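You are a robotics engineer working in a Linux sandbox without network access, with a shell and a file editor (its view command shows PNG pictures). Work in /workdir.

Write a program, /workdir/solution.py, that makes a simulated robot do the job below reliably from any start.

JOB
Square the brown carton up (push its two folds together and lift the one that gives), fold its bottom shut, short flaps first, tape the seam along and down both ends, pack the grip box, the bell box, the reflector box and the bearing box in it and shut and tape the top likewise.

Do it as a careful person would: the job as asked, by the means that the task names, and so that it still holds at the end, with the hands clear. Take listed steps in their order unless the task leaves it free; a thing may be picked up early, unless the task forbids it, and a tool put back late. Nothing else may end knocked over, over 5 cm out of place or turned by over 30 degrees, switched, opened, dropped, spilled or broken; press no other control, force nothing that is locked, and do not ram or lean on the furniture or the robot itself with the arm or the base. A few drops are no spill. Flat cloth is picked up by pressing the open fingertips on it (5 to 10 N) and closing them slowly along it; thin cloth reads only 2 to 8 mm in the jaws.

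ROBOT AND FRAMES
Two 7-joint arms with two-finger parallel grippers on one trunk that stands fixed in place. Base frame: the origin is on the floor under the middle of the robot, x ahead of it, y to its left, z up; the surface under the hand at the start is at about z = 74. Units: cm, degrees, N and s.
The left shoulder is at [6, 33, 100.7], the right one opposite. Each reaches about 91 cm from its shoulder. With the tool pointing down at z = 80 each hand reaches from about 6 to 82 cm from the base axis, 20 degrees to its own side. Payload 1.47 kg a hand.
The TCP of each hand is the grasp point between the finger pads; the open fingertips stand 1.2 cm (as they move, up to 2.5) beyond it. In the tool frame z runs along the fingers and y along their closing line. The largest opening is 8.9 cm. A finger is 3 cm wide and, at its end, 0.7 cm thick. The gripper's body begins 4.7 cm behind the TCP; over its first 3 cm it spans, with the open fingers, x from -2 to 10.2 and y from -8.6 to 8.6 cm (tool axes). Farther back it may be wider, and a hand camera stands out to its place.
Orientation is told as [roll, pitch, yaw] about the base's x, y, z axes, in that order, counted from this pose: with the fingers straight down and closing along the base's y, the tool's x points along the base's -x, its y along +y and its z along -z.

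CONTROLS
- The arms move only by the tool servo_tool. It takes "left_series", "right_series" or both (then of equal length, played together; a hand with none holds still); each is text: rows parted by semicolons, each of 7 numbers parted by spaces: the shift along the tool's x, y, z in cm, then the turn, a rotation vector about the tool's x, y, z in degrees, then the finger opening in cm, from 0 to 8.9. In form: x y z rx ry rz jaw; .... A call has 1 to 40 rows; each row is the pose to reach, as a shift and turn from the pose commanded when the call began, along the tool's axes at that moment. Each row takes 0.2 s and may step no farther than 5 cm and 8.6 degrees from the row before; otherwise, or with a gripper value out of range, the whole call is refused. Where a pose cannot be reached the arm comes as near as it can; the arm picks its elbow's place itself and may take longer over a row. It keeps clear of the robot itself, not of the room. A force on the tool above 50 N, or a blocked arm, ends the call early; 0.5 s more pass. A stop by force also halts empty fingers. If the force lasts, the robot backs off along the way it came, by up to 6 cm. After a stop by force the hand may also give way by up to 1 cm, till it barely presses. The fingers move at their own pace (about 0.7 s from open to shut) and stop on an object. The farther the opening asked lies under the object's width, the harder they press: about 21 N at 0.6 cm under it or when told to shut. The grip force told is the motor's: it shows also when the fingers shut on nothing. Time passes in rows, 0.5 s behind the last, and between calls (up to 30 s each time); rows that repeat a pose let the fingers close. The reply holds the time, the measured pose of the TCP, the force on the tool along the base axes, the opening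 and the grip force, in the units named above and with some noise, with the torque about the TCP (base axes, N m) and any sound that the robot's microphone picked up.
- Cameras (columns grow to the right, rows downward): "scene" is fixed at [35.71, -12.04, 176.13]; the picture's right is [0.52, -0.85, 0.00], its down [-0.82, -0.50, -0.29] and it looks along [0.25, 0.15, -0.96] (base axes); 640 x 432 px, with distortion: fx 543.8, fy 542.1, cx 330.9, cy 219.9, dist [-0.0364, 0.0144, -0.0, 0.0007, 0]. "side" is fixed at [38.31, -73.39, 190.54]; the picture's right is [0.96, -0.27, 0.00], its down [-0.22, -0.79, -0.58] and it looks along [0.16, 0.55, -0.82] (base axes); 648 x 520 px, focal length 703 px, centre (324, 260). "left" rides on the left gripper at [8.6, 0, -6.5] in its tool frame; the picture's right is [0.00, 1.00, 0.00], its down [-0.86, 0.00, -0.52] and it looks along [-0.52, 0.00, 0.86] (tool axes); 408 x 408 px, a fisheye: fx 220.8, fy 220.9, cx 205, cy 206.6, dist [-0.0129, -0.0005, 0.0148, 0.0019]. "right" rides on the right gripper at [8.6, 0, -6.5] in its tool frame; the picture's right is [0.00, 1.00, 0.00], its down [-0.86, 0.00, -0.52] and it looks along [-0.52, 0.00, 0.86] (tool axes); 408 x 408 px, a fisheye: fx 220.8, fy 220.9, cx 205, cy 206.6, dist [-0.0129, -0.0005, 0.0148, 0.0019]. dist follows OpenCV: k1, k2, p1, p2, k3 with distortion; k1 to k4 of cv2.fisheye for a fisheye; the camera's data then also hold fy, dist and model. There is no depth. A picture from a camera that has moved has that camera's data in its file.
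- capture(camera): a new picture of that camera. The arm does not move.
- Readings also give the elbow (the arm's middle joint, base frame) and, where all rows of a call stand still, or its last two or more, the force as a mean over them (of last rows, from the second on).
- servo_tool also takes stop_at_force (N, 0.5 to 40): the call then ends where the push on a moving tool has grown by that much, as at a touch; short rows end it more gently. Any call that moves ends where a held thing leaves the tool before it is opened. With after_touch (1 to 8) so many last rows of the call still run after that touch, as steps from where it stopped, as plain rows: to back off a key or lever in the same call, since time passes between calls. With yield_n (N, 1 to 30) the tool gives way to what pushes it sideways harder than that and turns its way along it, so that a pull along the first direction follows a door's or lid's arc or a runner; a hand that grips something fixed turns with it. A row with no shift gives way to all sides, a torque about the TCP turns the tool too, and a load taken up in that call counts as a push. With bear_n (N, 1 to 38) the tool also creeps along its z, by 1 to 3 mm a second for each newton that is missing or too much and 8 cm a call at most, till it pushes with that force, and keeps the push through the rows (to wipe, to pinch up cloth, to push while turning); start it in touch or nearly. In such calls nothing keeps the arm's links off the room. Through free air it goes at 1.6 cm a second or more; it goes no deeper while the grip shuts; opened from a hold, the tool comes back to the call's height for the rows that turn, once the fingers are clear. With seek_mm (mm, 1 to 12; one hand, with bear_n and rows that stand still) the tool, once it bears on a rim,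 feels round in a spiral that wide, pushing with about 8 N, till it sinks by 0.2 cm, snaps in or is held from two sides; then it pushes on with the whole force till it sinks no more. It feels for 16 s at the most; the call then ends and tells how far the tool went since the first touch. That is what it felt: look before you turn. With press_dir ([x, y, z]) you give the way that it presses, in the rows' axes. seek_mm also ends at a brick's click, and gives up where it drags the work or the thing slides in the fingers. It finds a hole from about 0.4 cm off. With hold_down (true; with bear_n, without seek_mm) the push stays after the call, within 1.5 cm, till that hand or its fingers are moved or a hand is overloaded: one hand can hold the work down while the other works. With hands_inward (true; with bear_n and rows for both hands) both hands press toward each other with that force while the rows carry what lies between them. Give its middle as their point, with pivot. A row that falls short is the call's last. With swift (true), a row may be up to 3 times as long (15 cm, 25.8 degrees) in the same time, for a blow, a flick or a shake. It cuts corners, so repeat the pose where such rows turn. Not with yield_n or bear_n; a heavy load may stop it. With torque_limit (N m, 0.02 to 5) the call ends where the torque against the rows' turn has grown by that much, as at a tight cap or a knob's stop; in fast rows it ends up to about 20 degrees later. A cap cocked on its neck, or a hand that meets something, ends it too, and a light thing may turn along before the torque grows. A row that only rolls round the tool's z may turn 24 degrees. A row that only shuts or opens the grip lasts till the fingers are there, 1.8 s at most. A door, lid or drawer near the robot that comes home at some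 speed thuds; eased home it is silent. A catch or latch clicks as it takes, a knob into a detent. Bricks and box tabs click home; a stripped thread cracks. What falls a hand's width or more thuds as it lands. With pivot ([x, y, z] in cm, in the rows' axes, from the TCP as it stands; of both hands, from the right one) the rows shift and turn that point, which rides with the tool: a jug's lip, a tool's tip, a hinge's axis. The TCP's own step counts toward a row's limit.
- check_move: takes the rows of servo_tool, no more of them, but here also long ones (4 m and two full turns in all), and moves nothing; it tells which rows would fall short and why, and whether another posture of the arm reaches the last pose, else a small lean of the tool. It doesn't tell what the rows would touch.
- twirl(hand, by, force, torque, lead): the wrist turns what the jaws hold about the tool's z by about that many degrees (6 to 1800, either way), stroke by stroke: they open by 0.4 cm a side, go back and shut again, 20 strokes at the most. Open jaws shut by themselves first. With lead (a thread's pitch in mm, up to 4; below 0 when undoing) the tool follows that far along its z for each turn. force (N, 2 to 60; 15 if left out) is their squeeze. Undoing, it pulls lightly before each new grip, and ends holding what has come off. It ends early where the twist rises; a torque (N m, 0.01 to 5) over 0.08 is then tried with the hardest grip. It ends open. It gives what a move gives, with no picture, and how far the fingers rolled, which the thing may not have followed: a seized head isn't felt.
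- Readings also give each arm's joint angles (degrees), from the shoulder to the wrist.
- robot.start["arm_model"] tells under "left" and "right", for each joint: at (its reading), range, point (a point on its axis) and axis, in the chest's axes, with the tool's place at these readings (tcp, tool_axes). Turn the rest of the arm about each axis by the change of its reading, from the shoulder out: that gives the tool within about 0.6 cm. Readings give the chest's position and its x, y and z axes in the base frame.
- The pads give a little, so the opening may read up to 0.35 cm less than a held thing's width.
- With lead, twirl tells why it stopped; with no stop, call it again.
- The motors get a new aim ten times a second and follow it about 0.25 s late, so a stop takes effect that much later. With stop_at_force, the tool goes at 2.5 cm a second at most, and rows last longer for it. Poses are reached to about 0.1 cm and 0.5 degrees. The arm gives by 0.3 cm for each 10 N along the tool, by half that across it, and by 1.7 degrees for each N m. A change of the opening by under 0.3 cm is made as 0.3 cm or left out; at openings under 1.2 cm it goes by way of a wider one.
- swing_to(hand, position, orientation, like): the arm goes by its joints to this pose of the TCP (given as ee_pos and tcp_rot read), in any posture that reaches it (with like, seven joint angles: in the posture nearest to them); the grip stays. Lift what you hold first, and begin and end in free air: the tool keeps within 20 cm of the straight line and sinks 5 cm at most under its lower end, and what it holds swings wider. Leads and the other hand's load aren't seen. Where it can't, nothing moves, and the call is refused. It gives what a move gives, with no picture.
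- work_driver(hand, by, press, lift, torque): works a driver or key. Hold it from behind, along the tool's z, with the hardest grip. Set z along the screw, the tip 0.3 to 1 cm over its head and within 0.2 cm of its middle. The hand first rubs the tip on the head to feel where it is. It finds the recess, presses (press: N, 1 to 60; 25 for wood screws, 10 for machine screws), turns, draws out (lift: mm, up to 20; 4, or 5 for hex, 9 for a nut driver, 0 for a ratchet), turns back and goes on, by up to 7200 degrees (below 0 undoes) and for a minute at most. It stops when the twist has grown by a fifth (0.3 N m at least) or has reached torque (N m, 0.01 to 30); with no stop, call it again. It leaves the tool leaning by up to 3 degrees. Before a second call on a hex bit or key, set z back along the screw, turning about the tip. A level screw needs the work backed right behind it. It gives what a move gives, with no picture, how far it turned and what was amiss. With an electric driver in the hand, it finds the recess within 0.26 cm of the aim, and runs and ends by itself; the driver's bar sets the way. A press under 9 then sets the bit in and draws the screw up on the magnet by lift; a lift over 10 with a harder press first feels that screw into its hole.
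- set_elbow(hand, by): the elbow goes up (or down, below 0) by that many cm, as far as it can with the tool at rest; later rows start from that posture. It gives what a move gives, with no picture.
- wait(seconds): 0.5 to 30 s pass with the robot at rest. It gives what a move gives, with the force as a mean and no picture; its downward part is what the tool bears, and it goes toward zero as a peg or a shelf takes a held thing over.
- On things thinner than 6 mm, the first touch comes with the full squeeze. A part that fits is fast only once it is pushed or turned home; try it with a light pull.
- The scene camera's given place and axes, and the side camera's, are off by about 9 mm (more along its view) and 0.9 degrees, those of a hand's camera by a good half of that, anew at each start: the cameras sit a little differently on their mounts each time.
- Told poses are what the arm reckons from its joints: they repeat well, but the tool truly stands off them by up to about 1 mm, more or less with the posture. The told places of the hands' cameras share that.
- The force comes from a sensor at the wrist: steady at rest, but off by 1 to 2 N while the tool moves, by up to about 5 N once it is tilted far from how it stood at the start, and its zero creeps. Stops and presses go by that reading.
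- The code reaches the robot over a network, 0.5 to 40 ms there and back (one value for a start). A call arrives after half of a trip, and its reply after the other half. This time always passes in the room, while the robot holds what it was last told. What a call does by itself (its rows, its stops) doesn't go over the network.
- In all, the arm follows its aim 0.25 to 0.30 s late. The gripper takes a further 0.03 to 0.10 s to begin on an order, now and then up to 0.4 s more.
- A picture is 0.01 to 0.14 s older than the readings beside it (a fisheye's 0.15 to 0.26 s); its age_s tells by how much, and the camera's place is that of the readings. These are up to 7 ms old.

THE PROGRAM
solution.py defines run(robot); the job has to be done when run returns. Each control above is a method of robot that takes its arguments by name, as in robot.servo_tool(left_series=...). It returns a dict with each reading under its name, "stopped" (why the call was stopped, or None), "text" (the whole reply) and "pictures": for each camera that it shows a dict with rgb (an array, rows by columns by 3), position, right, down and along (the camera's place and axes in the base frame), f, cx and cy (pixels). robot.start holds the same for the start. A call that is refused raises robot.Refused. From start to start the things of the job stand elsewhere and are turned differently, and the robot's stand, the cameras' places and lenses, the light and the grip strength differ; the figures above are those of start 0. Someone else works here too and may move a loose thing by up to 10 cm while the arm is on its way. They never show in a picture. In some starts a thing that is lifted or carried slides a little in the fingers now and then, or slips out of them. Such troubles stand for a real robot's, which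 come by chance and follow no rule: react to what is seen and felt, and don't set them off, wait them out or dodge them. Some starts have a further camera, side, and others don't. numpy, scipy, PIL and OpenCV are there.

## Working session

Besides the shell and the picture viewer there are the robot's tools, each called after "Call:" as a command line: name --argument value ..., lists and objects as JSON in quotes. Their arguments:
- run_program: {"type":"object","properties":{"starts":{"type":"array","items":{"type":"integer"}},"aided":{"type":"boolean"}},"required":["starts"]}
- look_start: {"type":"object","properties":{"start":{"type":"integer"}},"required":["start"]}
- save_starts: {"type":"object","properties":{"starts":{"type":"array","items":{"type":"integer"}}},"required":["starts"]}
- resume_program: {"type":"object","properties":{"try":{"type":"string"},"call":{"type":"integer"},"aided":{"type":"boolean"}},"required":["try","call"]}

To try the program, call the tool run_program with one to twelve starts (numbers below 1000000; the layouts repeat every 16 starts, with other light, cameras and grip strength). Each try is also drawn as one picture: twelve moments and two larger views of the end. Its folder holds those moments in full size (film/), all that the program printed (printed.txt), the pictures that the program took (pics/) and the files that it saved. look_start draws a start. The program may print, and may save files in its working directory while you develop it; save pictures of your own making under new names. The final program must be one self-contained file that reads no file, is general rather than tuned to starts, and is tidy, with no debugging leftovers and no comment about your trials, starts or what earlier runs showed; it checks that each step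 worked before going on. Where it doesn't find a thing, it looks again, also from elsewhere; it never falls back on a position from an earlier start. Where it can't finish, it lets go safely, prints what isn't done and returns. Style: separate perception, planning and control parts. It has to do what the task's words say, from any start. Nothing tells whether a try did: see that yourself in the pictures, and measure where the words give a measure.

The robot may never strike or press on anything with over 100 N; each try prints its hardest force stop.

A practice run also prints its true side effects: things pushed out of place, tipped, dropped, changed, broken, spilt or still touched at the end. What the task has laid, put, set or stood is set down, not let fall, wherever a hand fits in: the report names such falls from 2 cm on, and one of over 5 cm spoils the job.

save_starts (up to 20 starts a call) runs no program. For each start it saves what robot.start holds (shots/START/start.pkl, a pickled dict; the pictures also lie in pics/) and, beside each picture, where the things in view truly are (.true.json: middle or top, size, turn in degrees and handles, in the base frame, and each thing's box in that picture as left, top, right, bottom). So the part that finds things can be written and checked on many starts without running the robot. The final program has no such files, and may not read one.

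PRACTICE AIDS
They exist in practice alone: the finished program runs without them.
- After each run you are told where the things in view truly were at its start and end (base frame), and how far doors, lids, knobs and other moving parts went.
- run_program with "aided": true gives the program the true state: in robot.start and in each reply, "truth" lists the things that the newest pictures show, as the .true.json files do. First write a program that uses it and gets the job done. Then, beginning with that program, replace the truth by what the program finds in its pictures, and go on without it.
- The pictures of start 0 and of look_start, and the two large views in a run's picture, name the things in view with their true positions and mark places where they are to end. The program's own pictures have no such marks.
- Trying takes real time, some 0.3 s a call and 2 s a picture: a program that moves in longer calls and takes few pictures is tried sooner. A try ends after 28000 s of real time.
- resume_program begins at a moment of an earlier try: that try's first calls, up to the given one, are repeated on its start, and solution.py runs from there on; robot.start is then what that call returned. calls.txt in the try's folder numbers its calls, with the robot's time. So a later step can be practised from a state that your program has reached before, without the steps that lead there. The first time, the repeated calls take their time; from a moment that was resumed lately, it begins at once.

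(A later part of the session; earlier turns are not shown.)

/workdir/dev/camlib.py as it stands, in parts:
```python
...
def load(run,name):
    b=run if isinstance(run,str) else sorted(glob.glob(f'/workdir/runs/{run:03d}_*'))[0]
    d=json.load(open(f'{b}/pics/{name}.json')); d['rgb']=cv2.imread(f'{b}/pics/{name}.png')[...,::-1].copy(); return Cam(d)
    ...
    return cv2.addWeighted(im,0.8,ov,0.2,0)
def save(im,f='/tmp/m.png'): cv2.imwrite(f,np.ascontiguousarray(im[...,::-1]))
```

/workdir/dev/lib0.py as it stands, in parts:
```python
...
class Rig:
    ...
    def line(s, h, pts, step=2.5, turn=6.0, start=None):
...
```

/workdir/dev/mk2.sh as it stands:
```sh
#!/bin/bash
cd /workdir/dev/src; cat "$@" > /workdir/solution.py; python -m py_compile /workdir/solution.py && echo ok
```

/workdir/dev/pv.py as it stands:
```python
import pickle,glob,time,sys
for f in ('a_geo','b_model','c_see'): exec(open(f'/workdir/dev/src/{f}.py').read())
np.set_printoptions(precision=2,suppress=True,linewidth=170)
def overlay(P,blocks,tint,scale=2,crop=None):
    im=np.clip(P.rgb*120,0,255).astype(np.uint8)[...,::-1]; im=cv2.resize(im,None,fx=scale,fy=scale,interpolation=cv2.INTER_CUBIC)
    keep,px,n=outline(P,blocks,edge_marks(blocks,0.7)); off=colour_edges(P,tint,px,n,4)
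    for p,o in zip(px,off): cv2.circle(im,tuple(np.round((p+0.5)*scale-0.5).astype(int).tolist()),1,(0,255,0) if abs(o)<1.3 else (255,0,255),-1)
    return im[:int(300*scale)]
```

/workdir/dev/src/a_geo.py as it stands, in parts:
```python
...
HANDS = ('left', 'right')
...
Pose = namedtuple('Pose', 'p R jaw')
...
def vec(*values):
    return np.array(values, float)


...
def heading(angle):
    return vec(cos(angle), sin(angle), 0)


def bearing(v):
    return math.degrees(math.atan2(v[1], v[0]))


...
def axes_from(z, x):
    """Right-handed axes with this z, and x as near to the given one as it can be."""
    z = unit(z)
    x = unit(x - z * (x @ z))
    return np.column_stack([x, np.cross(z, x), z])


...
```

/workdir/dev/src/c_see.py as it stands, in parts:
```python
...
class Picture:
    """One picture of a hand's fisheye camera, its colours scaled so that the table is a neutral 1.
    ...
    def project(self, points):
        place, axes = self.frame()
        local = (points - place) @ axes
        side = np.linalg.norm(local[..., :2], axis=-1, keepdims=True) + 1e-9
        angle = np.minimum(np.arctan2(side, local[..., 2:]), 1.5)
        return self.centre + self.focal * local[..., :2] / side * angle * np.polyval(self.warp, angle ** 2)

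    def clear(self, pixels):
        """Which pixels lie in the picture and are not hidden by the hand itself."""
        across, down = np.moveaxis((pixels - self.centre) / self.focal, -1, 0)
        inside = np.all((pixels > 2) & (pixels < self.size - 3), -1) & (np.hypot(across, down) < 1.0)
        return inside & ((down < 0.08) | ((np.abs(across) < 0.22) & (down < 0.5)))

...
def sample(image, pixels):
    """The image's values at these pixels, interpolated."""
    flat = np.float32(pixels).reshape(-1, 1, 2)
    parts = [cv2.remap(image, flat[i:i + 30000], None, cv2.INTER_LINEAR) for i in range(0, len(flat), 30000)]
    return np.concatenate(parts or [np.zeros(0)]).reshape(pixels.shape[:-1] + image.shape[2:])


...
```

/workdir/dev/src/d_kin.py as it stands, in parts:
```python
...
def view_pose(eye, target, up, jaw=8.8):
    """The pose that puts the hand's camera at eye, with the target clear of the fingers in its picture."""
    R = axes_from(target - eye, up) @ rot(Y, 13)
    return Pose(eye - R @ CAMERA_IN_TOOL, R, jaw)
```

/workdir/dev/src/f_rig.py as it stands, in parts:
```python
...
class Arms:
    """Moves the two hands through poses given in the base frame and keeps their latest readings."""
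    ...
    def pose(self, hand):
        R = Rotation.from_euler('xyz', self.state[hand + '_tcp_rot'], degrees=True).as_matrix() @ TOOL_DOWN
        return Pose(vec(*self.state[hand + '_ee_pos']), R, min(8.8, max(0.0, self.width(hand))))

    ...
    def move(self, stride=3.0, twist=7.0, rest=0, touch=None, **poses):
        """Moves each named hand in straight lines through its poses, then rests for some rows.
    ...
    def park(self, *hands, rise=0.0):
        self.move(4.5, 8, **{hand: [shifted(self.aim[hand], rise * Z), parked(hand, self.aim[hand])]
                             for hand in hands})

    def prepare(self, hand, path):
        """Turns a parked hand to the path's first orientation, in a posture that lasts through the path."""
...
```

View /workdir/start0/pics/000_scene.png

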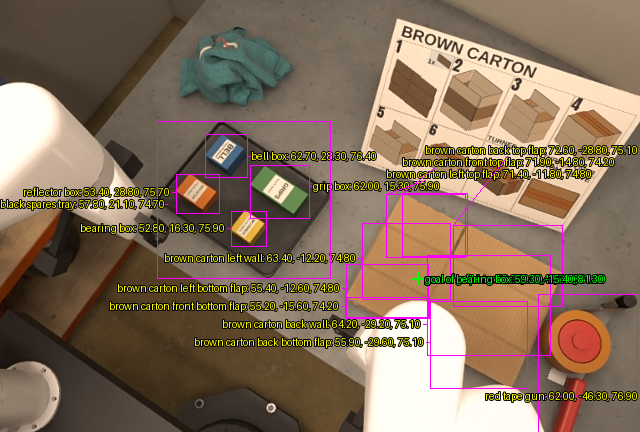

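```bash
cd /workdir; ls shots | head -40; cat > /tmp/lay.py <<'E'
import json,glob,numpy as np
exec(open('/workdir/dev/src/a_geo.py').read())
np.set_printoptions(precision=1,suppress=True,linewidth=200)
for s in range(16):
    T={}
    for f in glob.glob(f'/workdir/shots/{s}/pics/*.true.json'):
        d=json.load(open(f)); 
        for t in (d if isinstance(d,list) else d.get('things',d)): T[t['name']]=t
    if s==0: print(T.keys()); print(T['black spares tray']); print([t for n,t in T.items() if 'board' in n or 'poster' in n or 'sheet' in n])
    i=T.get('brown carton inside'); u=heading(i['yaw']+180); v=np.cross(u,Z); c=vec(*i['top'])+4.3*v-7*u
    g=T.get('red tape gun'); tr=T.get('black spares tray')
    print(s,'carton',c[:2],round(bearing(u)),'gun',g and (g['handles'][0][:2],g['yaw']),'tray',tr and (tr['centre'][:2],tr['yaw']))
E
python /tmp/lay.py
```

```text
0
1
10
11
12
13
14
15
2
3
4
5
6
7
8
9
dict_keys(['grip box', 'brown carton inside', 'bell box', 'reflector box', 'bearing box', 'brown carton left bottom flap', 'brown carton front bottom flap', 'brown carton back bottom flap', 'brown carton left wall', 'black spares tray', 'brown carton back wall', 'brown carton left top flap', 'brown carton front top flap', 'brown carton back top flap', 'red tape gun'])
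{'name': 'black spares tray', 'centre': [57.8, 21.1, 74.7], 'size': [21.0, 28.0, 1.4], 'yaw': 177.0, 'tilt': 0, 'foot_top_z': [74.0, 75.4], 'box': [133, 166, 276, 254]}
[]
0 carton [ 64.  -22.2] 93 gun ([53.0, -49.2], 7.0) tray ([57.8, 21.1], 177.0)
1 carton [ 61.  -24.5] 84 gun None tray ([60.3, 10.6], 91.0)
2 carton [ 66.9 -10.9] 108 gun None tray ([61.9, 27.5], 3.0)
3 carton [ 57.1 -16.6] 88 gun None tray ([60.8, 18.8], -98.0)
4 carton [ 66.5 -24.8] 93 gun None tray ([71.4, 13.3], -83.0)
5 carton [ 64.2 -13.1] 97 gun ([51.6, -44.1], 22.0) tray ([58.3, 22.8], -108.0)
6 carton [ 61.4 -26.3] 94 gun None tray ([59.6, 10.1], -4.0)
7 carton [ 66.9 -28.2] 56 gun None tray ([68.5, 6.4], -77.0)
8 carton [ 64.4 -12.5] 63 gun None tray ([61.3, 26.5], -94.0)
9 carton [ 61.1 -22.4] 98 gun ([55.0, -60.6], 26.0) tray ([57.0, 10.9], -95.0)
10 carton [ 62.  -20.7] 116 gun None tray ([63.8, 13.0], 95.0)
11 carton [ 64.  -11.1] 74 gun None tray ([66.6, 31.3], 0.0)
12 carton [ 57.4 -21.6] 83 gun ([56.6, -50.0], -13.0) tray ([68.5, 11.3], 90.0)
13 carton [65.1 -9.2] 104 gun ([56.5, -46.4], 9.0) tray ([65.3, 23.4], -94.0)
14 carton [ 58.5 -20. ] 90 gun None tray ([59.5, 12.0], -90.0)
15 carton [ 57.7 -24.7] 77 gun None tray ([59.5, 12.5], -2.0)
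```

```bash
cd /workdir; cat dev/camlib.py; cat > /tmp/ov.py <<'E'
exec(open('/workdir/dev/pv.py').read())
ims=[]
for f in sorted(glob.glob('/workdir/runs/03[01]_*/survey.pkl')):
    out,st=pickle.load(open(f,'rb'))
    M={h:np.zeros(6) for h in HANDS}; P=[Picture(o[2],M[o[1]]) for o in out[1:3]]
    xs=np.arange(120,25,-0.33); ys=np.arange(55,-85,-0.33)
    G=np.stack(np.meshgrid(xs,ys,[74.0],indexing='ij'),-1)[:,:,0]
    im=np.zeros(G.shape)
    for p in P:
        px=p.project(G); ok=p.clear(px)
        use=ok&((G[...,1]>-13) if p is P[0] else ((G[...,1]<=-13)|(im.sum(-1)==0)))
        im[use]=sample(p.rgb,px)[use]
    im=np.clip(im*110,0,255).astype(np.uint8)[...,::-1].copy()
    for x in range(40,120,20): cv2.putText(im,str(x),(0,int((120-x)/.33)),0,0.35,(0,255,255))
    for y in range(-80,55,20): cv2.putText(im,str(y),(int((55-y)/.33),280),0,0.35,(0,255,255))
    cv2.putText(im,f[14:25],(0,12),0,0.4,(0,255,255)); ims.append(im)
ims.append(ims[0]*0)
cv2.imwrite('/tmp/m.png',np.vstack([np.hstack(ims[:3]),np.hstack(ims[3:])]))
E
python /tmp/ov.py
```

```text
import json,cv2,numpy as np,glob
class Cam:
    def __init__(s,d):
        s.rgb=d.get('rgb'); s.p=np.array(d['position'],float)
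        M=np.array([d['right'],d['down'],d['along']],float); u,_,v=np.linalg.svd(M); s.M=u@v
        s.f=np.array([d['f'],d.get('fy',d['f'])]); s.c=np.array([d['cx'],d['cy']]); s.k=np.array(d.get('dist',[0]*5),float); s.fish=d.get('model')=='fisheye'
    def proj(s,P):
        P=np.asarray(P,float); q=(P-s.p)@s.M.T; k=s.k
        if s.fish:
            r=np.hypot(q[...,0],q[...,1])+1e-9; t=np.arctan2(r,q[...,2]); t2=t*t
            d=t*(1+t2*(k[0]+t2*(k[1]+t2*(k[2]+t2*k[3]))))
            return q[...,:2]*(d/r)[...,None]*s.f+s.c
        x,y=q[...,0]/q[...,2],q[...,1]/q[...,2]; r2=x*x+y*y; g=1+r2*(k[0]+r2*(k[1]+r2*k[4]))
        return np.stack([x*g+2*k[2]*x*y+k[3]*(r2+2*x*x),y*g+k[2]*(r2+2*y*y)+2*k[3]*x*y],-1)*s.f+s.c
    def ray(s,uv):
        uv=np.asarray(uv,float).reshape(-1,1,2); K=np.array([[s.f[0],0,s.c[0]],[0,s.f[1],s.c[1]],[0,0,1]])
        n=(cv2.fisheye.undistortPoints(uv,K,s.k[:4]) if s.fish else cv2.undistortPoints(uv,K,s.k)).reshape(-1,2)
        d=np.c_[n,np.ones(len(n))]@s.M; return d/np.linalg.norm(d,axis=1)[:,None]
    def hit(s,uv,z):
        d=s.ray(uv); return s.p+d*((z-s.p[2])/d[:,2])[:,None]
    def ortho(s,o,ex,ey,w,h,res):
        """image col = ex, row = ey, origin at top-left"""
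        u,v=np.meshgrid(np.arange(int(w/res))*res,np.arange(int(h/res))*res)
        uv=s.proj(np.asarray(o,float)+u[...,None]*np.asarray(ex,float)+v[...,None]*np.asarray(ey,float)).astype(np.float32)
        return cv2.remap(s.rgb,uv[...,0],uv[...,1],cv2.INTER_CUBIC)
def load(run,name):
    b=run if isinstance(run,str) else sorted(glob.glob(f'/workdir/runs/{run:03d}_*'))[0]
    d=json.load(open(f'{b}/pics/{name}.json')); d['rgb']=cv2.imread(f'{b}/pics/{name}.png')[...,::-1].copy(); return Cam(d)
def grid(im,res,x0,y0,sx=1,sy=-1,every=1,lab=2):
    im=im.copy(); h,w=im.shape[:2]; ov=im.copy()
    for k in np.arange(0,w*res,every):
        c=int(round(k/res)); cv2.line(ov,(c,0),(c,h),(0,255,255),1)
        if round(x0+sx*k)%lab==0: cv2.putText(im,f'{x0+sx*k:g}',(c+1,10),0,0.35,(255,255,0),1); cv2.putText(ov,f'{x0+sx*k:g}',(c+1,10),0,0.35,(255,255,0),1)
    for k in np.arange(0,h*res,every):
        c=int(round(k/res)); cv2.line(ov,(0,c),(w,c),(0,255,255),1)
        if round(y0+sy*k)%lab==0: cv2.putText(im,f'{y0+sy*k:g}',(0,c-1),0,0.35,(255,255,0),1); cv2.putText(ov,f'{y0+sy*k:g}',(0,c-1),0,0.35,(255,255,0),1)
    return cv2.addWeighted(im,0.8,ov,0.2,0)
def save(im,f='/tmp/m.png'): cv2.imwrite(f,np.ascontiguousarray(im[...,::-1]))
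```

View /tmp/m.png

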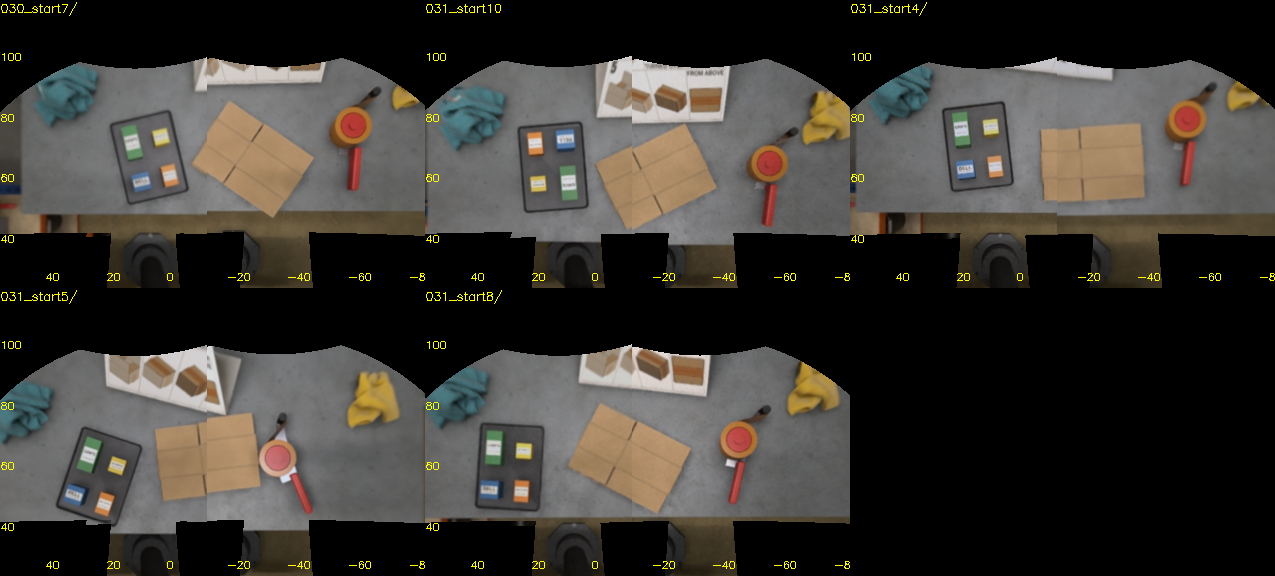

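```bash
cd /workdir/dev/src; cat > s2.py <<'E'
def run(robot):
    arms=Arms(robot)
    arms.park('left','right')
    T=vec(48,-12,100)
    V=view_pose(vec(48,12,105),vec(48,-12,105),Z)
    arms.prepare('left',[V])
    A=Pose(T,axes_from(-Z,-Y),8.8)
    arms.prepare('right',[A])
    arms.move(rest=2,left=V,right=A)
    import pickle; out=[]
    for R,ws in ((axes_from(-Z,-Y),(8.8,6.2,5.0,0)),(axes_from(-Z,-X),(5.0,))):
        for w in ws:
            arms.move(rest=5,right=Pose(T,R,w))
            r=robot.capture(camera='left'); d=r['pictures']['left']; d['rgb']=np.asarray(d['rgb']); out.append((d,arms.pose('right')[:]))
    pickle.dump(out,open('hand.pkl','wb'))
E
../mk2.sh a_geo.py b_model.py c_see.py d_kin.py f_rig.py s2.py
```

```text
ok
```

Call:
run_program --starts '[4]'

```text
start 4: the program ran to its end; ended at 29 s after 14 calls; force stops 0; side effects: none; picture: runs/032_start4/film.png
truly, at the start (base frame, cm): brown carton middle [66.0, -17.8, 74.2], turned -87.0 degrees; grip box middle [76.4, 18.4, 75.9], turned -83.0 degrees; brown carton inside top [61.8, -18.0, 81.3], turned -87.0 degrees; bell box middle [63.4, 16.9, 76.4], turned -83.0 degrees; reflector box middle [64.5, 7.7, 75.7], turned -83.0 degrees; bearing box middle [76.9, 9.1, 75.9], turned -83.0 degrees; black spares tray middle [71.4, 13.3, 74.7], turned -83.0 degrees; brown carton left bottom flap middle [57.9, -15.2, 74.8], turned to 0.0 degrees (shut 90.0, open 0.0); brown carton front bottom flap middle [57.7, -18.2, 74.2], turned to 0.0 degrees (shut 90.0, open 0.0); teal painting t-shirt middle [90.1, 38.7, 77.1], its own corners (two of the hem, then the upper outer ends) [[86.7, 37.4, 74.7], [89.4, 37.1, 74.1], [95.9, 30.2, 74.1], [87.3, 48.9, 74.1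]], the middle of its top edge [94.5, 40.5, 74.2], 21% lying open; brown carton back bottom flap middle [58.4, -32.2, 75.1], turned to 0.0 degrees (shut 90.0, open 0.0); brown carton right bottom flap middle [58.9, -35.2, 74.4], turned to -0.0 degrees (shut 90.0, open 0.0); brown carton left wall middle [65.9, -14.8, 74.8], turned to 2.0 degrees (shut 90.0, open 0.0); brown carton back wall middle [66.7, -31.8, 75.1], turned to 178.0 degrees (shut 90.0, open 0.0); brown carton right wall middle [66.9, -34.8, 74.4], turned to 2.0 degrees (shut 90.0, open 0.0); brown carton left top flap middle [73.9, -14.4, 74.8], turned to 0.0 degrees (shut 90.0, open 0.0)
truly, at the end (base frame, cm): grip box middle [76.4, 18.4, 75.9], turned -83.0 degrees; brown carton inside top [61.8, -18.0, 81.3], turned -87.0 degrees; bell box middle [63.4, 16.9, 76.4], turned -83.0 degrees; reflector box middle [64.5, 7.7, 75.7], turned -83.0 degrees; bearing box middle [76.9, 9.1, 75.9], turned -83.0 degrees; brown carton left bottom flap middle [57.9, -15.2, 74.8], turned to 0.0 degrees (shut 90.0, open 0.0); brown carton front bottom flap middle [57.7, -18.2, 74.2], turned to 0.0 degrees (shut 90.0, open 0.0); brown carton left wall middle [65.9, -14.8, 74.8], turned to 2.0 degrees (shut 90.0, open 0.0); brown carton back bottom flap middle [58.4, -32.2, 75.1], turned to 0.0 degrees (shut 90.0, open 0.0); black spares tray middle [71.4, 13.3, 74.7], turned -83.0 degrees; brown carton right bottom flap middle [58.9, -35.2, 74.4], turned to -0.0 degrees (shut 90.0, open 0.0); brown carton left top flap middle [73.9, -14.4, 74.8], turned to 0.0 degrees (shut 90.0, open 0.0); brown carton back wall middle [66.7, -31.8, 75.1], turned to 178.0 degrees (shut 90.0, open 0.0); brown carton front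 top flap middle [74.4, -17.4, 74.2], turned to 0.0 degrees (shut 90.0, open 0.0); brown carton right wall middle [66.9, -34.8, 74.4], turned to 2.0 degrees (shut 90.0, open 0.0); brown carton back top flap middle [75.1, -31.3, 75.1], turned to 0.0 degrees (shut 90.0, open 0.0)
truly, parts that move: brown carton left bottom flap turns from 90 (shut) to 0 (open) degrees: 0 at the start, 0 to 0 on the way, 0 at the end; brown carton front bottom flap turns from 90 (shut) to 0 (open) degrees: 0 at the start, 0 to 0 on the way, 0 at the end; brown carton back bottom flap turns from 90 (shut) to 0 (open) degrees: 0 at the start, 0 to 0 on the way, 0 at the end; brown carton right bottom flap turns from 90 (shut) to 0 (open) degrees: -0 at the start, -0 to -0 on the way, -0 at the end; brown carton left wall turns from 90 (shut) to 0 (open) degrees: 2 at the start, 2 to 2 on the way, 2 at the end; brown carton back wall turns from 90 (shut) to 0 (open) degrees: 178 at the start, 178 to 178 on the way, 178 at the end; brown carton right wall turns from 90 (shut) to 0 (open) degrees: 2 at the start, 2 to 2 on the way, 2 at the end; brown carton left top flap turns from 90 (shut) to 0 (open) degrees: 0 at the start, 0 to 0 on the way, 0 at the end
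```

```bash
cd /workdir; cat > /tmp/h.py <<'E'
exec(open('/workdir/dev/pv.py').read())
out=pickle.load(open('/workdir/runs/032_start4/hand.pkl','rb')); ims=[]
for k,(d,(p,R,w)) in enumerate(out):
    P=Picture(d,np.zeros(6)); res=0.06
    a=np.arange(-12,12,res); b=np.arange(-24,4,res)
    ax=R[:,1] if k<4 else R[:,0]
    G=p+a[None,:,None]*ax+b[:,None,None]*R[:,2]
    im=sample(np.float32(d['rgb']),P.project(G)); im=np.clip(255*(im/255)**0.6,0,255).astype(np.uint8)[...,::-1].copy()
    ov=im.copy()
    for t in range(-12,12,2):
        c=int((t+12)/res); cv2.line(ov,(c,0),(c,999),(0,255,255),1); cv2.putText(im,str(t),(c+1,10),0,0.35,(0,0,255))
    for t in range(-24,4,2):
        c=int((t+24)/res); cv2.line(ov,(0,c),(999,c),(0,255,255),1); cv2.putText(im,str(t),(0,c),0,0.35,(0,0,255))
    im=cv2.addWeighted(im,0.75,ov,0.25,0); cv2.putText(im,f'w={w:.1f}',(300,450),0,0.5,(0,0,255)); ims.append(im)
ims.append(ims[0]*0)
cv2.imwrite('/tmp/m.png',np.vstack([np.hstack(ims[:3]),np.hstack(ims[3:])]))
E
python /tmp/h.py
```

```text
(no output)
```

View /tmp/m.png

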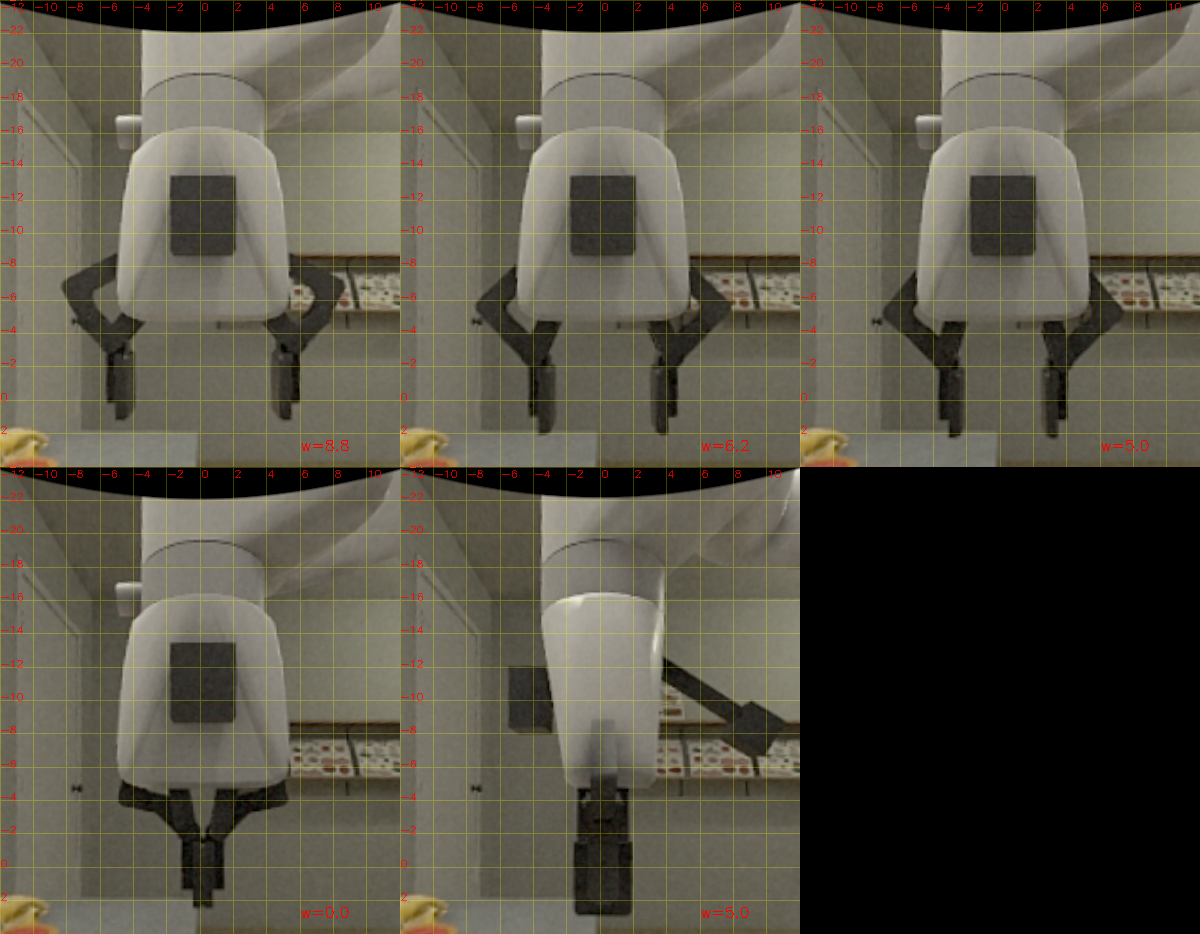

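```bash
cd /workdir
ls runs/027_start14/pics | grep png; python dev/mont.py 27 right : 2 1.5; grep -h -o '"foot_top_z": \[[0-9., ]*\]' shots/*/pics/000_scene.true.json | sort | uniq -c | sort -rn | head; cat runs/027_start14/printed.txt | cut -c1-220 | head -50
```

```text
183_side.png
189_right.png
194_right.png
195_side.png
196_scene.png
229_side.png
230_scene.png
['189_right.png', '194_right.png'] (612, 1224, 3)
     32 "foot_top_z": [74.4, 77.4]
     16 "foot_top_z": [74.4, 78.4]
     16 "foot_top_z": [74.4, 77.0]
     16 "foot_top_z": [74.0, 75.4]
     11 "foot_top_z": [74.0, 74.3]
      5 "foot_top_z": [74.0, 79.8]
POSTURE right 6.0 (array([-12., -31.,  -3., 137.,   5.,  50., -15.]), array([ -2., -23.,   4., 140.,  86.,  49.,  40.]), np.float64(0.0), 12)
[2] 278.8 swing  r p[46.44, -42.39, 107.62] r[-0.1, 24.8, 178.2] F[-0.1, 0.5, -0.3] T[-0.04, -0.02, -0.07] w4.95 g0.2 [-11.3, -31.1, -3.6, 136.3, 4.7, 50.6, -15.3] 
r p[55.69, -52.88, 77.1] r[0.0, 24.9, 178.1] F[0.1, -0.6, 0.1] T[-0.01, -0.02, -0.08] w2.2 g19.7
r p[59.47, -56.21, 87.09] r[-56.5, -14.6, 148.8] F[-0.6, 1.7, -3.8] T[-0.13, 0.21, -0.16] w2.2 g20.1
r p[72.14, -26.66, 113.67] r[-12.5, -64.5, 78.4] F[-1.1, 1.4, -4.0] T[-0.01, 0.0, -0.23] w2.2 g20.5 [-15.0, 22.1, 4.5, 82.2, 66.5, 70.8, 76.8]
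centre in gun axes [ 4.65928803 -1.8124794   0.24910526] handle [-4.74295526 -0.08107845  0.24062778]
[14] 299.4 swing  l p[53.41, 28.62, 114.07] r[0.2, 49.8, 157.1] F[0.2, 0.0, -0.3] T[-0.03, -0.01, -0.01] w5.48 g0.0 [-0.7, -30.3, 1.8, 137.3, 36.6, 30.2, -46.6] 
in -11.2 rol [-11.53, -0.06, -4.96] Fr [-2.1, -0.1, 0.0] T -0.42 w 2.2 Fl 15.2
in -10.8 rol [-11.35, -0.15, -5.06] Fr [-3.1, -0.5, 0.1] T -0.64 w 2.2 Fl 15.1
in -10.5 rol [-11.23, -0.17, -5.01] Fr [-4.5, 0.3, -0.3] T -0.83 w 2.24 Fl 15.3
in -10.2 rol [-11.07, -0.13, -4.97] Fr [-5.3, 0.2, -0.3] T -0.98 w 2.29 Fl 15.4
in -9.9 rol [-10.81, -0.09, -4.95] Fr [-5.5, 0.5, 0.1] T -1.03 w 2.31 Fl 15.2
  up -4.5 rol [-10.74, -0.14, -4.53] Fr [-5.2, 0.1, -0.4] T -0.98 w 2.31 Fl 15.2 heard: rip
  up -4.0 rol [-10.67, -0.2, -4.04] Fr [-5.2, -0.1, 0.2] T -0.88 w 2.31 Fl 15.3
  up -3.5 rol [-10.65, -0.19, -3.51] Fr [-4.5, -0.1, -0.1] T -0.9 w 2.31 Fl 15.1 heard: rip
  up -3.0 rol [-10.67, -0.19, -3.03] Fr [-4.9, 0.1, -0.5] T -0.94 w 2.31 Fl 15.3
  up -2.5 rol [-10.66, -0.1, -2.53] Fr [-5.1, -0.2, -0.4] T -0.86 w 2.31 Fl 15.3
  up -2.0 rol [-10.66, -0.16, -2.05] Fr [-5.2, 0.1, -0.4] T -0.96 w 2.31 Fl 15.2
  up -1.5 rol [-10.63, -0.15, -1.51] Fr [-5.2, 0.3, -0.2] T -0.95 w 2.31 Fl 15.3 heard: rip
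  up -1.0 rol [-10.63, -0.15, -1.05] Fr [-4.7, -0.3, -0.2] T -0.93 w 2.31 Fl 15.3
corner -9.9 -0.4 rol [-10.62, -0.14, -0.45] Fr [-4.6, -0.2, 0.2] T -0.9 w 2.35 Fl 15.2
corner -9.9 0.2 rol [-10.42, -0.05, 0.37] Fr [-3.3, -0.2, 2.4] T -0.56 w 2.31 Fl 15.1 heard: rip
corner -9.9 0.6 rol [-10.35, -0.03, 0.73] Fr [-3.3, -0.2, 2.8] T -0.65 w 2.24 Fl 15.1
corner -9.7 0.8 rol [-10.11, -0.03, 1.0] Fr [-3.0, -0.1, 2.5] T -0.55 w 2.24 Fl 15.1
corner -9.0 0.9 rol [-8.95, 0.18, 1.28] Fr [-0.9, 0.1, 7.2] T -0.03 w 2.2 Fl 14.9
corner -3.0 0.9 rol [-3.01, 0.04, 1.28] Fr [-1.1, 0.2, 7.5] T -0.04 w 2.2 Fl 14.9 heard: rip, rip
left off rol [-3.06, 0.09, 1.26] Fr [0.2, 0.4, 7.6] T 0.2 w 2.2 Fl -0.3
top 0.0 0.7 65 rol [-0.59, 0.05, 1.2] Fr [-0.4, -0.3, 7.5] T -0.42 w 2.2 Fl -0.3 heard: rip
top 4.0 0.4 50 rol [3.41, 0.03, 1.04] Fr [0.0, -0.4, 7.4] T -0.61 w 2.24 Fl -0.3 heard: rip, rip
top 8.5 0.2 40 rol [7.91, 0.11, 0.9] Fr [-0.3, -0.4, 7.0] T -0.76 w 2.24 Fl -0.2 heard: rip, rip
[1.0, -55.8, 23.2, 167.8, 115.1, 39.3, 17.4]
40 every row is in reach
30 every row is in reach
20 every row is in reach
```

View /tmp/m.png

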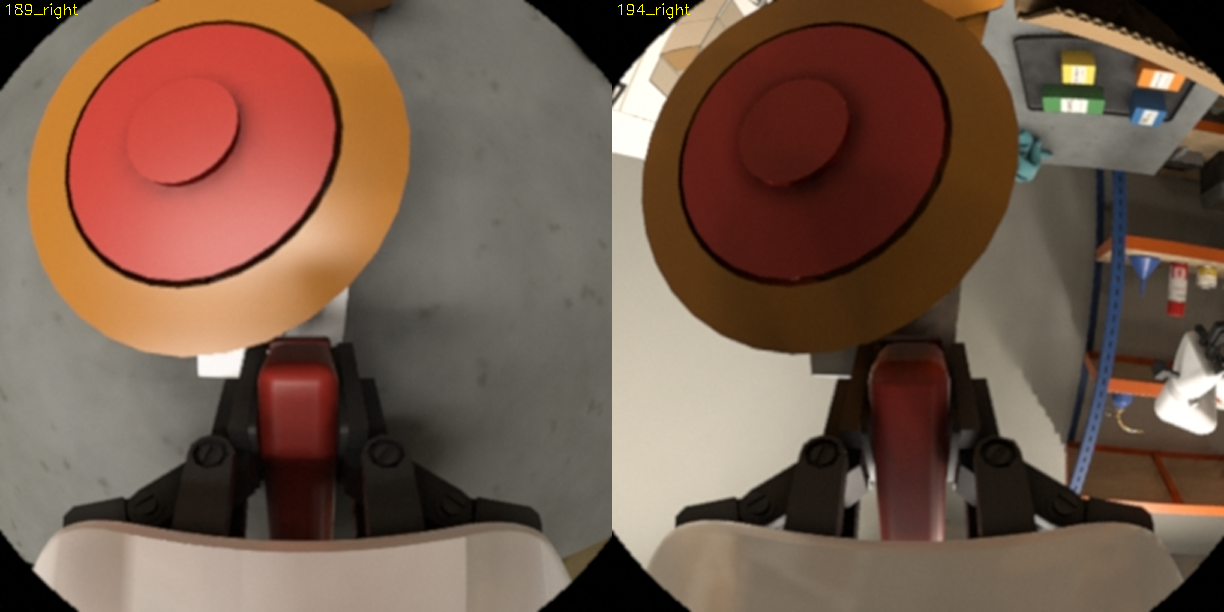

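```bash
cd /workdir; sed -n 25,120p dev/lib0.py; grep -rh "stopped\|left the tool\|held" runs/*/printed.txt | cut -c1-260 | sort | uniq | head -20; head -5 runs/027_start14/calls.txt | cut -c1-200; head -12 runs/032_start4/calls.txt | cut -c1-150
```

```text
class Rig:
    def __init__(s, robot):
        s.robot = robot; s.last = robot.start; s.truth = {}; s.n = 0; s.verbose = True; s.lenient = True
        s.cmd = {h: s.pose(h) for h in HANDS}
        s.jaw = {h: min(8.9, s.last[h + '_gripper_width']) for h in HANDS}
        s.note(robot.start)
    def note(s, r):
        if 'clock' in r: s.last = r
        t = r.get('truth')
        if t:
            if isinstance(t, dict): t = t.get('things', t)
            for k in t: s.truth[k['name']] = dict(k, t=s.last['clock'])
    def pose(s, h): return vec(*s.last[h + '_ee_pos']), from_rpy(s.last[h + '_tcp_rot'])
    def force(s, h): return vec(*s.last[h + '_wrist_force'])
    def state(s, h):
        L = s.last
        return f"{h[0]} p{r1(L[h+'_ee_pos'],2)} r{r1(L[h+'_tcp_rot'])} F{r1(L[h+'_wrist_force'])} T{r1(L[h+'_wrist_torque'],2)} w{L[h+'_gripper_width']} g{L[h+'_grip_force']}"
    def look(s, *cams):
        out = []
        for c in cams:
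            r = s.robot.capture(camera=c); s.note(r); s.n += 1
            out.append(r['pictures'][c])
        return out
    def play(s, paths, tag='', **opt):
        """paths: hand -> list of (p, R, jaw)"""
        n = max(len(v) for v in paths.values())
        for i in range(0, n, 40):
            kw = {}; ends = {}
            for h, rows in paths.items():
                rows = (rows + [rows[-1]] * (n - len(rows)))[i:i + 40]
                p0, Rc = s.cmd[h]; txt = []
                for p, R, j in rows:
                    d = Rc.T @ (p - p0); w = Rot.from_matrix(Rc.T @ R).as_rotvec(degrees=True)
                    txt.append(' '.join(f'{v:.3f}' for v in (*d, *w, j)))
                kw[h + '_series'] = '; '.join(txt); ends[h] = rows[-1]
            r = s.robot.servo_tool(**kw, **opt); s.note(r); s.n += 1
            for h, (p, R, j) in ends.items():
                s.jaw[h] = j
                pm, Rm = s.pose(h)
                if r['stopped'] or 'bear_n' in opt or 'yield_n' in opt or (h + ' hand out of reach') in r['text']: s.cmd[h] = (pm, Rm)
                else: s.cmd[h] = (p, R)
            if s.verbose:
                print(f"[{s.n}] {r['clock']:.1f} {tag}", ' | '.join(s.state(h) + f" e{np.linalg.norm(s.pose(h)[0]-ends[h][0]):.2f}" for h in paths), short(r['stopped']))
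                extra = [l for l in r['text'].split('\n') if l and not l.startswith(('left_', 'right_', 'chest', 'clock', 'stop')) and 'joints allow' not in l]
                if extra: print('      ', ' / '.join(extra)[:400])
            if r['stopped'] and 'held thing left' in r['stopped'] and s.lenient:
                k = int(r['stopped'].split('row ')[1].split()[0].strip(':'))
                rest = {h: (v + [v[-1]] * (n - len(v)))[i + k - 1:] for h, v in paths.items()}
                rest = {h: s.line(h, v) for h, v in rest.items()}
                return s.play(rest, tag + '+', **opt)
            if r['stopped']: break
        return r
    def line(s, h, pts, step=2.5, turn=6.0, start=None):
        p0, Ra = start or s.cmd[h]; j0 = s.jaw[h]; rows = []
        for q in pts:
            p = p0 if q[0] is None else np.asarray(q[0], float)
            R = Ra if len(q) < 2 or q[1] is None else q[1]
            j = j0 if len(q) < 3 or q[2] is None else q[2]
            n = max(1, math.ceil(np.linalg.norm(p - p0) / step), math.ceil(angle_between(Ra, R) / turn))
            w = Rot.from_matrix(Ra.T @ R).as_rotvec()
            for k in range(1, n + 1):
                rows.append((p0 + (p - p0) * k / n, Ra @ Rot.from_rotvec(w * k / n).as_matrix(), j))
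            p0, Ra, j0 = p, R, j
        return rows
    def move(s, h, p=None, R=None, jaw=None, step=2.5, turn=6.0, tag='', **opt):
        return s.play({h: s.line(h, [(p, R, jaw)], step, turn)}, tag, **opt)
    def via(s, h, pts, step=2.5, turn=6.0, tag='', **opt):
        return s.play({h: s.line(h, pts, step, turn)}, tag, **opt)
    def both(s, L, Rr, step=2.5, turn=6.0, tag='', **opt):
        return s.play({'left': s.line('left', L, step, turn), 'right': s.line('right', Rr, step, turn)}, tag, **opt)
    def swing(s, h, p, R, like=None, tag=''):
        kw = dict(hand=h, position=r1(p, 3), orientation=r1(to_rpy(R), 3))
        if like is not None: kw['like'] = r1(like)
        r = s.robot.swing_to(**kw); s.note(r); s.n += 1; s.cmd[h] = (np.asarray(p, float), R)
        print(f"[{s.n}] {r['clock']:.1f} swing {tag}", s.state(h), r[h + '_joint angles'], r['stopped'] or '')
        return r
    def wait(s, t):
        r = s.robot.wait(seconds=t); s.note(r); s.n += 1; return r
    def cam_at(s, h, eye, target, xhint):
        """tool pose that puts the hand camera at eye looking at target"""
        a = unit(np.asarray(target, float) - eye)
        C = tool_axes(a, x=xhint)
        R = C @ rot(Y, 31.1)
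        return np.asarray(eye, float) - R @ vec(8.6, 0, -6.5), R
    def show(s, *keys):
        for n, t in sorted(s.truth.items()):
            if any(k in n for k in keys):
                print('    T', n.replace('brown carton', 'C'), {k: v for k, v in t.items() if k not in ('name', 'box', 'moves', 'shut_open', 'handles', 'axis')})
    def flaps(s):
        o = []
        for n, t in sorted(s.truth.items()):
            if 'now' in t and 'carton' in n:
                w = n.split(); o.append(''.join(x[0] for x in w[2:4]).upper() + f"={t['now']:.0f}" + ('' if t['t'] >= s.last['clock'] - 3 else '?'))
        c = s.truth.get('brown carton'); i = s.truth.get('brown carton inside')
        print('    ANG', ' '.join(o), '| C', c and (c['centre'], c['yaw'], c['tilt']), '| in', i and (i['top'], i['yaw']))
       stopped in row 18 (left hand): the force on the tool changed by as much as was asked; the commanded pose now lies on the row's line, as far along as the tool got
       stopped in row 18 (right hand): the force on the tool changed by as much as was asked; the commanded pose now lies on the row's line, as far along as the tool got
       stopped in row 21 (right hand): the force on the tool changed by as much as was asked; the commanded pose now lies on the row's line, as far along as the tool got
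       stops so far: 1, the hardest at 58 N / stopped in row 5 (right hand): the force on the tool passed its limit at 58 N (the readings are from after the stop); the commanded pose is now the measured one
       stops so far: 2, the hardest at 58 N / stopped in row 3 (right hand): the force on the tool passed its limit at 54 N (the readings are from after the stop); the commanded pose is now the measured one
!! stopped in row 4 (right hand): the force on the tool passed its limit at 52 N (the readings are from after the stop); the commanded pose is now the measured one
!! stopped in row 7 (right hand): the force on the tool passed its limit at 55 N (the readings are from after the stop); the commanded pose is now the measured one
[15] 29.5 arc70 r p[58.84, -34.2, 89.2] r[22.1, -0.6, -0.5] F[0.2, -1.5, 1.7] T[0.0, 0.02, 0.01] w4.75 g3.3 e1.37 | l p[59.13, -6.31, 76.35] r[-31.3, -0.1, 0.8] F[-0.7, 1.5, 0.7] T[0.05, 0.0, -0.03] w0.0 g16.1 e1.78 stopped in row 5 (right hand): the held thin
[16] 31.2 arc95 r p[59.03, -34.6, 90.92] r[22.0, -0.8, -1.3] F[-0.5, -1.1, 3.9] T[0.55, 0.04, 0.15] w5.08 g9.9 e3.34 | l p[59.59, -8.82, 76.41] r[-40.1, -0.2, 0.1] F[-1.8, 2.5, 3.5] T[-0.05, 0.05, -0.05] w0.0 g16.3 e2.75 stopped in row 5 (right hand): the held
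[19] 28.6 arc80 r p[58.81, -29.93, 89.45] r[12.2, -0.6, -2.4] F[0.5, -1.9, -0.1] T[-0.12, 0.03, 0.05] w0.0 g0.1 e4.07 stopped in row 5 (right hand): the force on the tool passed its limit at 58 N (the readings are from after the stop); the commanded pose is no
[22] 32.0 arc95 r p[58.86, -24.75, 90.3] r[9.8, -0.6, -4.9] F[0.6, 0.2, -0.7] T[-0.03, 0.04, 0.01] w1.72 g0.3 e2.55 stopped in row 3 (right hand): the force on the tool passed its limit at 54 N (the readings are from after the stop); the commanded pose is now 
[23] 42.7 arc90 r p[58.63, -31.38, 89.4] r[21.2, -0.2, -0.2] F[0.0, 1.0, 0.6] T[-0.17, -0.02, 0.02] w4.49 g0.2 e1.41 stopped in row 3 (right hand): the held thing left the tool; the commanded pose is now the measured one
[2] 7.4 table l p[58.49, 0.54, 76.27] r[-35.1, 0.0, 0.0] F[-0.1, -0.2, 0.8] T[0.02, 0.03, -0.01] w0.0 g16.2 e1.23 stopped in row 18 (left hand): the force on the tool changed by as much as was asked; the commanded pose now lies on the row's line, as far along 
[4] 12.3 table r p[58.48, -40.18, 76.46] r[15.0, -0.1, 0.0] F[0.0, 0.6, 0.7] T[-0.1, 0.0, 0.02] w0.0 g11.2 e1.05 stopped in row 18 (right hand): the force on the tool changed by as much as was asked; the commanded pose now lies on the row's line, as far along 
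[9] 19.7 C r p[58.44, -37.57, 76.61] r[14.9, -0.1, 0.0] F[-0.2, -0.4, 0.2] T[-0.11, -0.04, -0.01] w0.0 g10.7 e1.39 stopped in row 21 (right hand): the force on the tool changed by as much as was asked; the commanded pose now lies on the row's line, as far alon
held rol [7.9, 0.09, 0.89] Fr [-0.3, 0.3, 6.9] T -0.78 w 2.24 Fl 7.7
{'stopped': None, 'text': 'taken', 'taken': ''} 0.7364706993103027
1 1.4 s servo_tool
2 5.9 s swing_to
3 9.3 s swing_to
4 11.8 s servo_tool
5 13.4 s servo_tool
1 3.2 s servo_tool
2 6.0 s swing_to
3 11.3 s swing_to
4 15.0 s servo_tool
5 16.7 s servo_tool
6 16.7 s capture
7 18.8 s servo_tool
8 18.9 s capture
9 20.8 s servo_tool
10 20.8 s capture
11 22.9 s servo_tool
12 22.9 s capture
```

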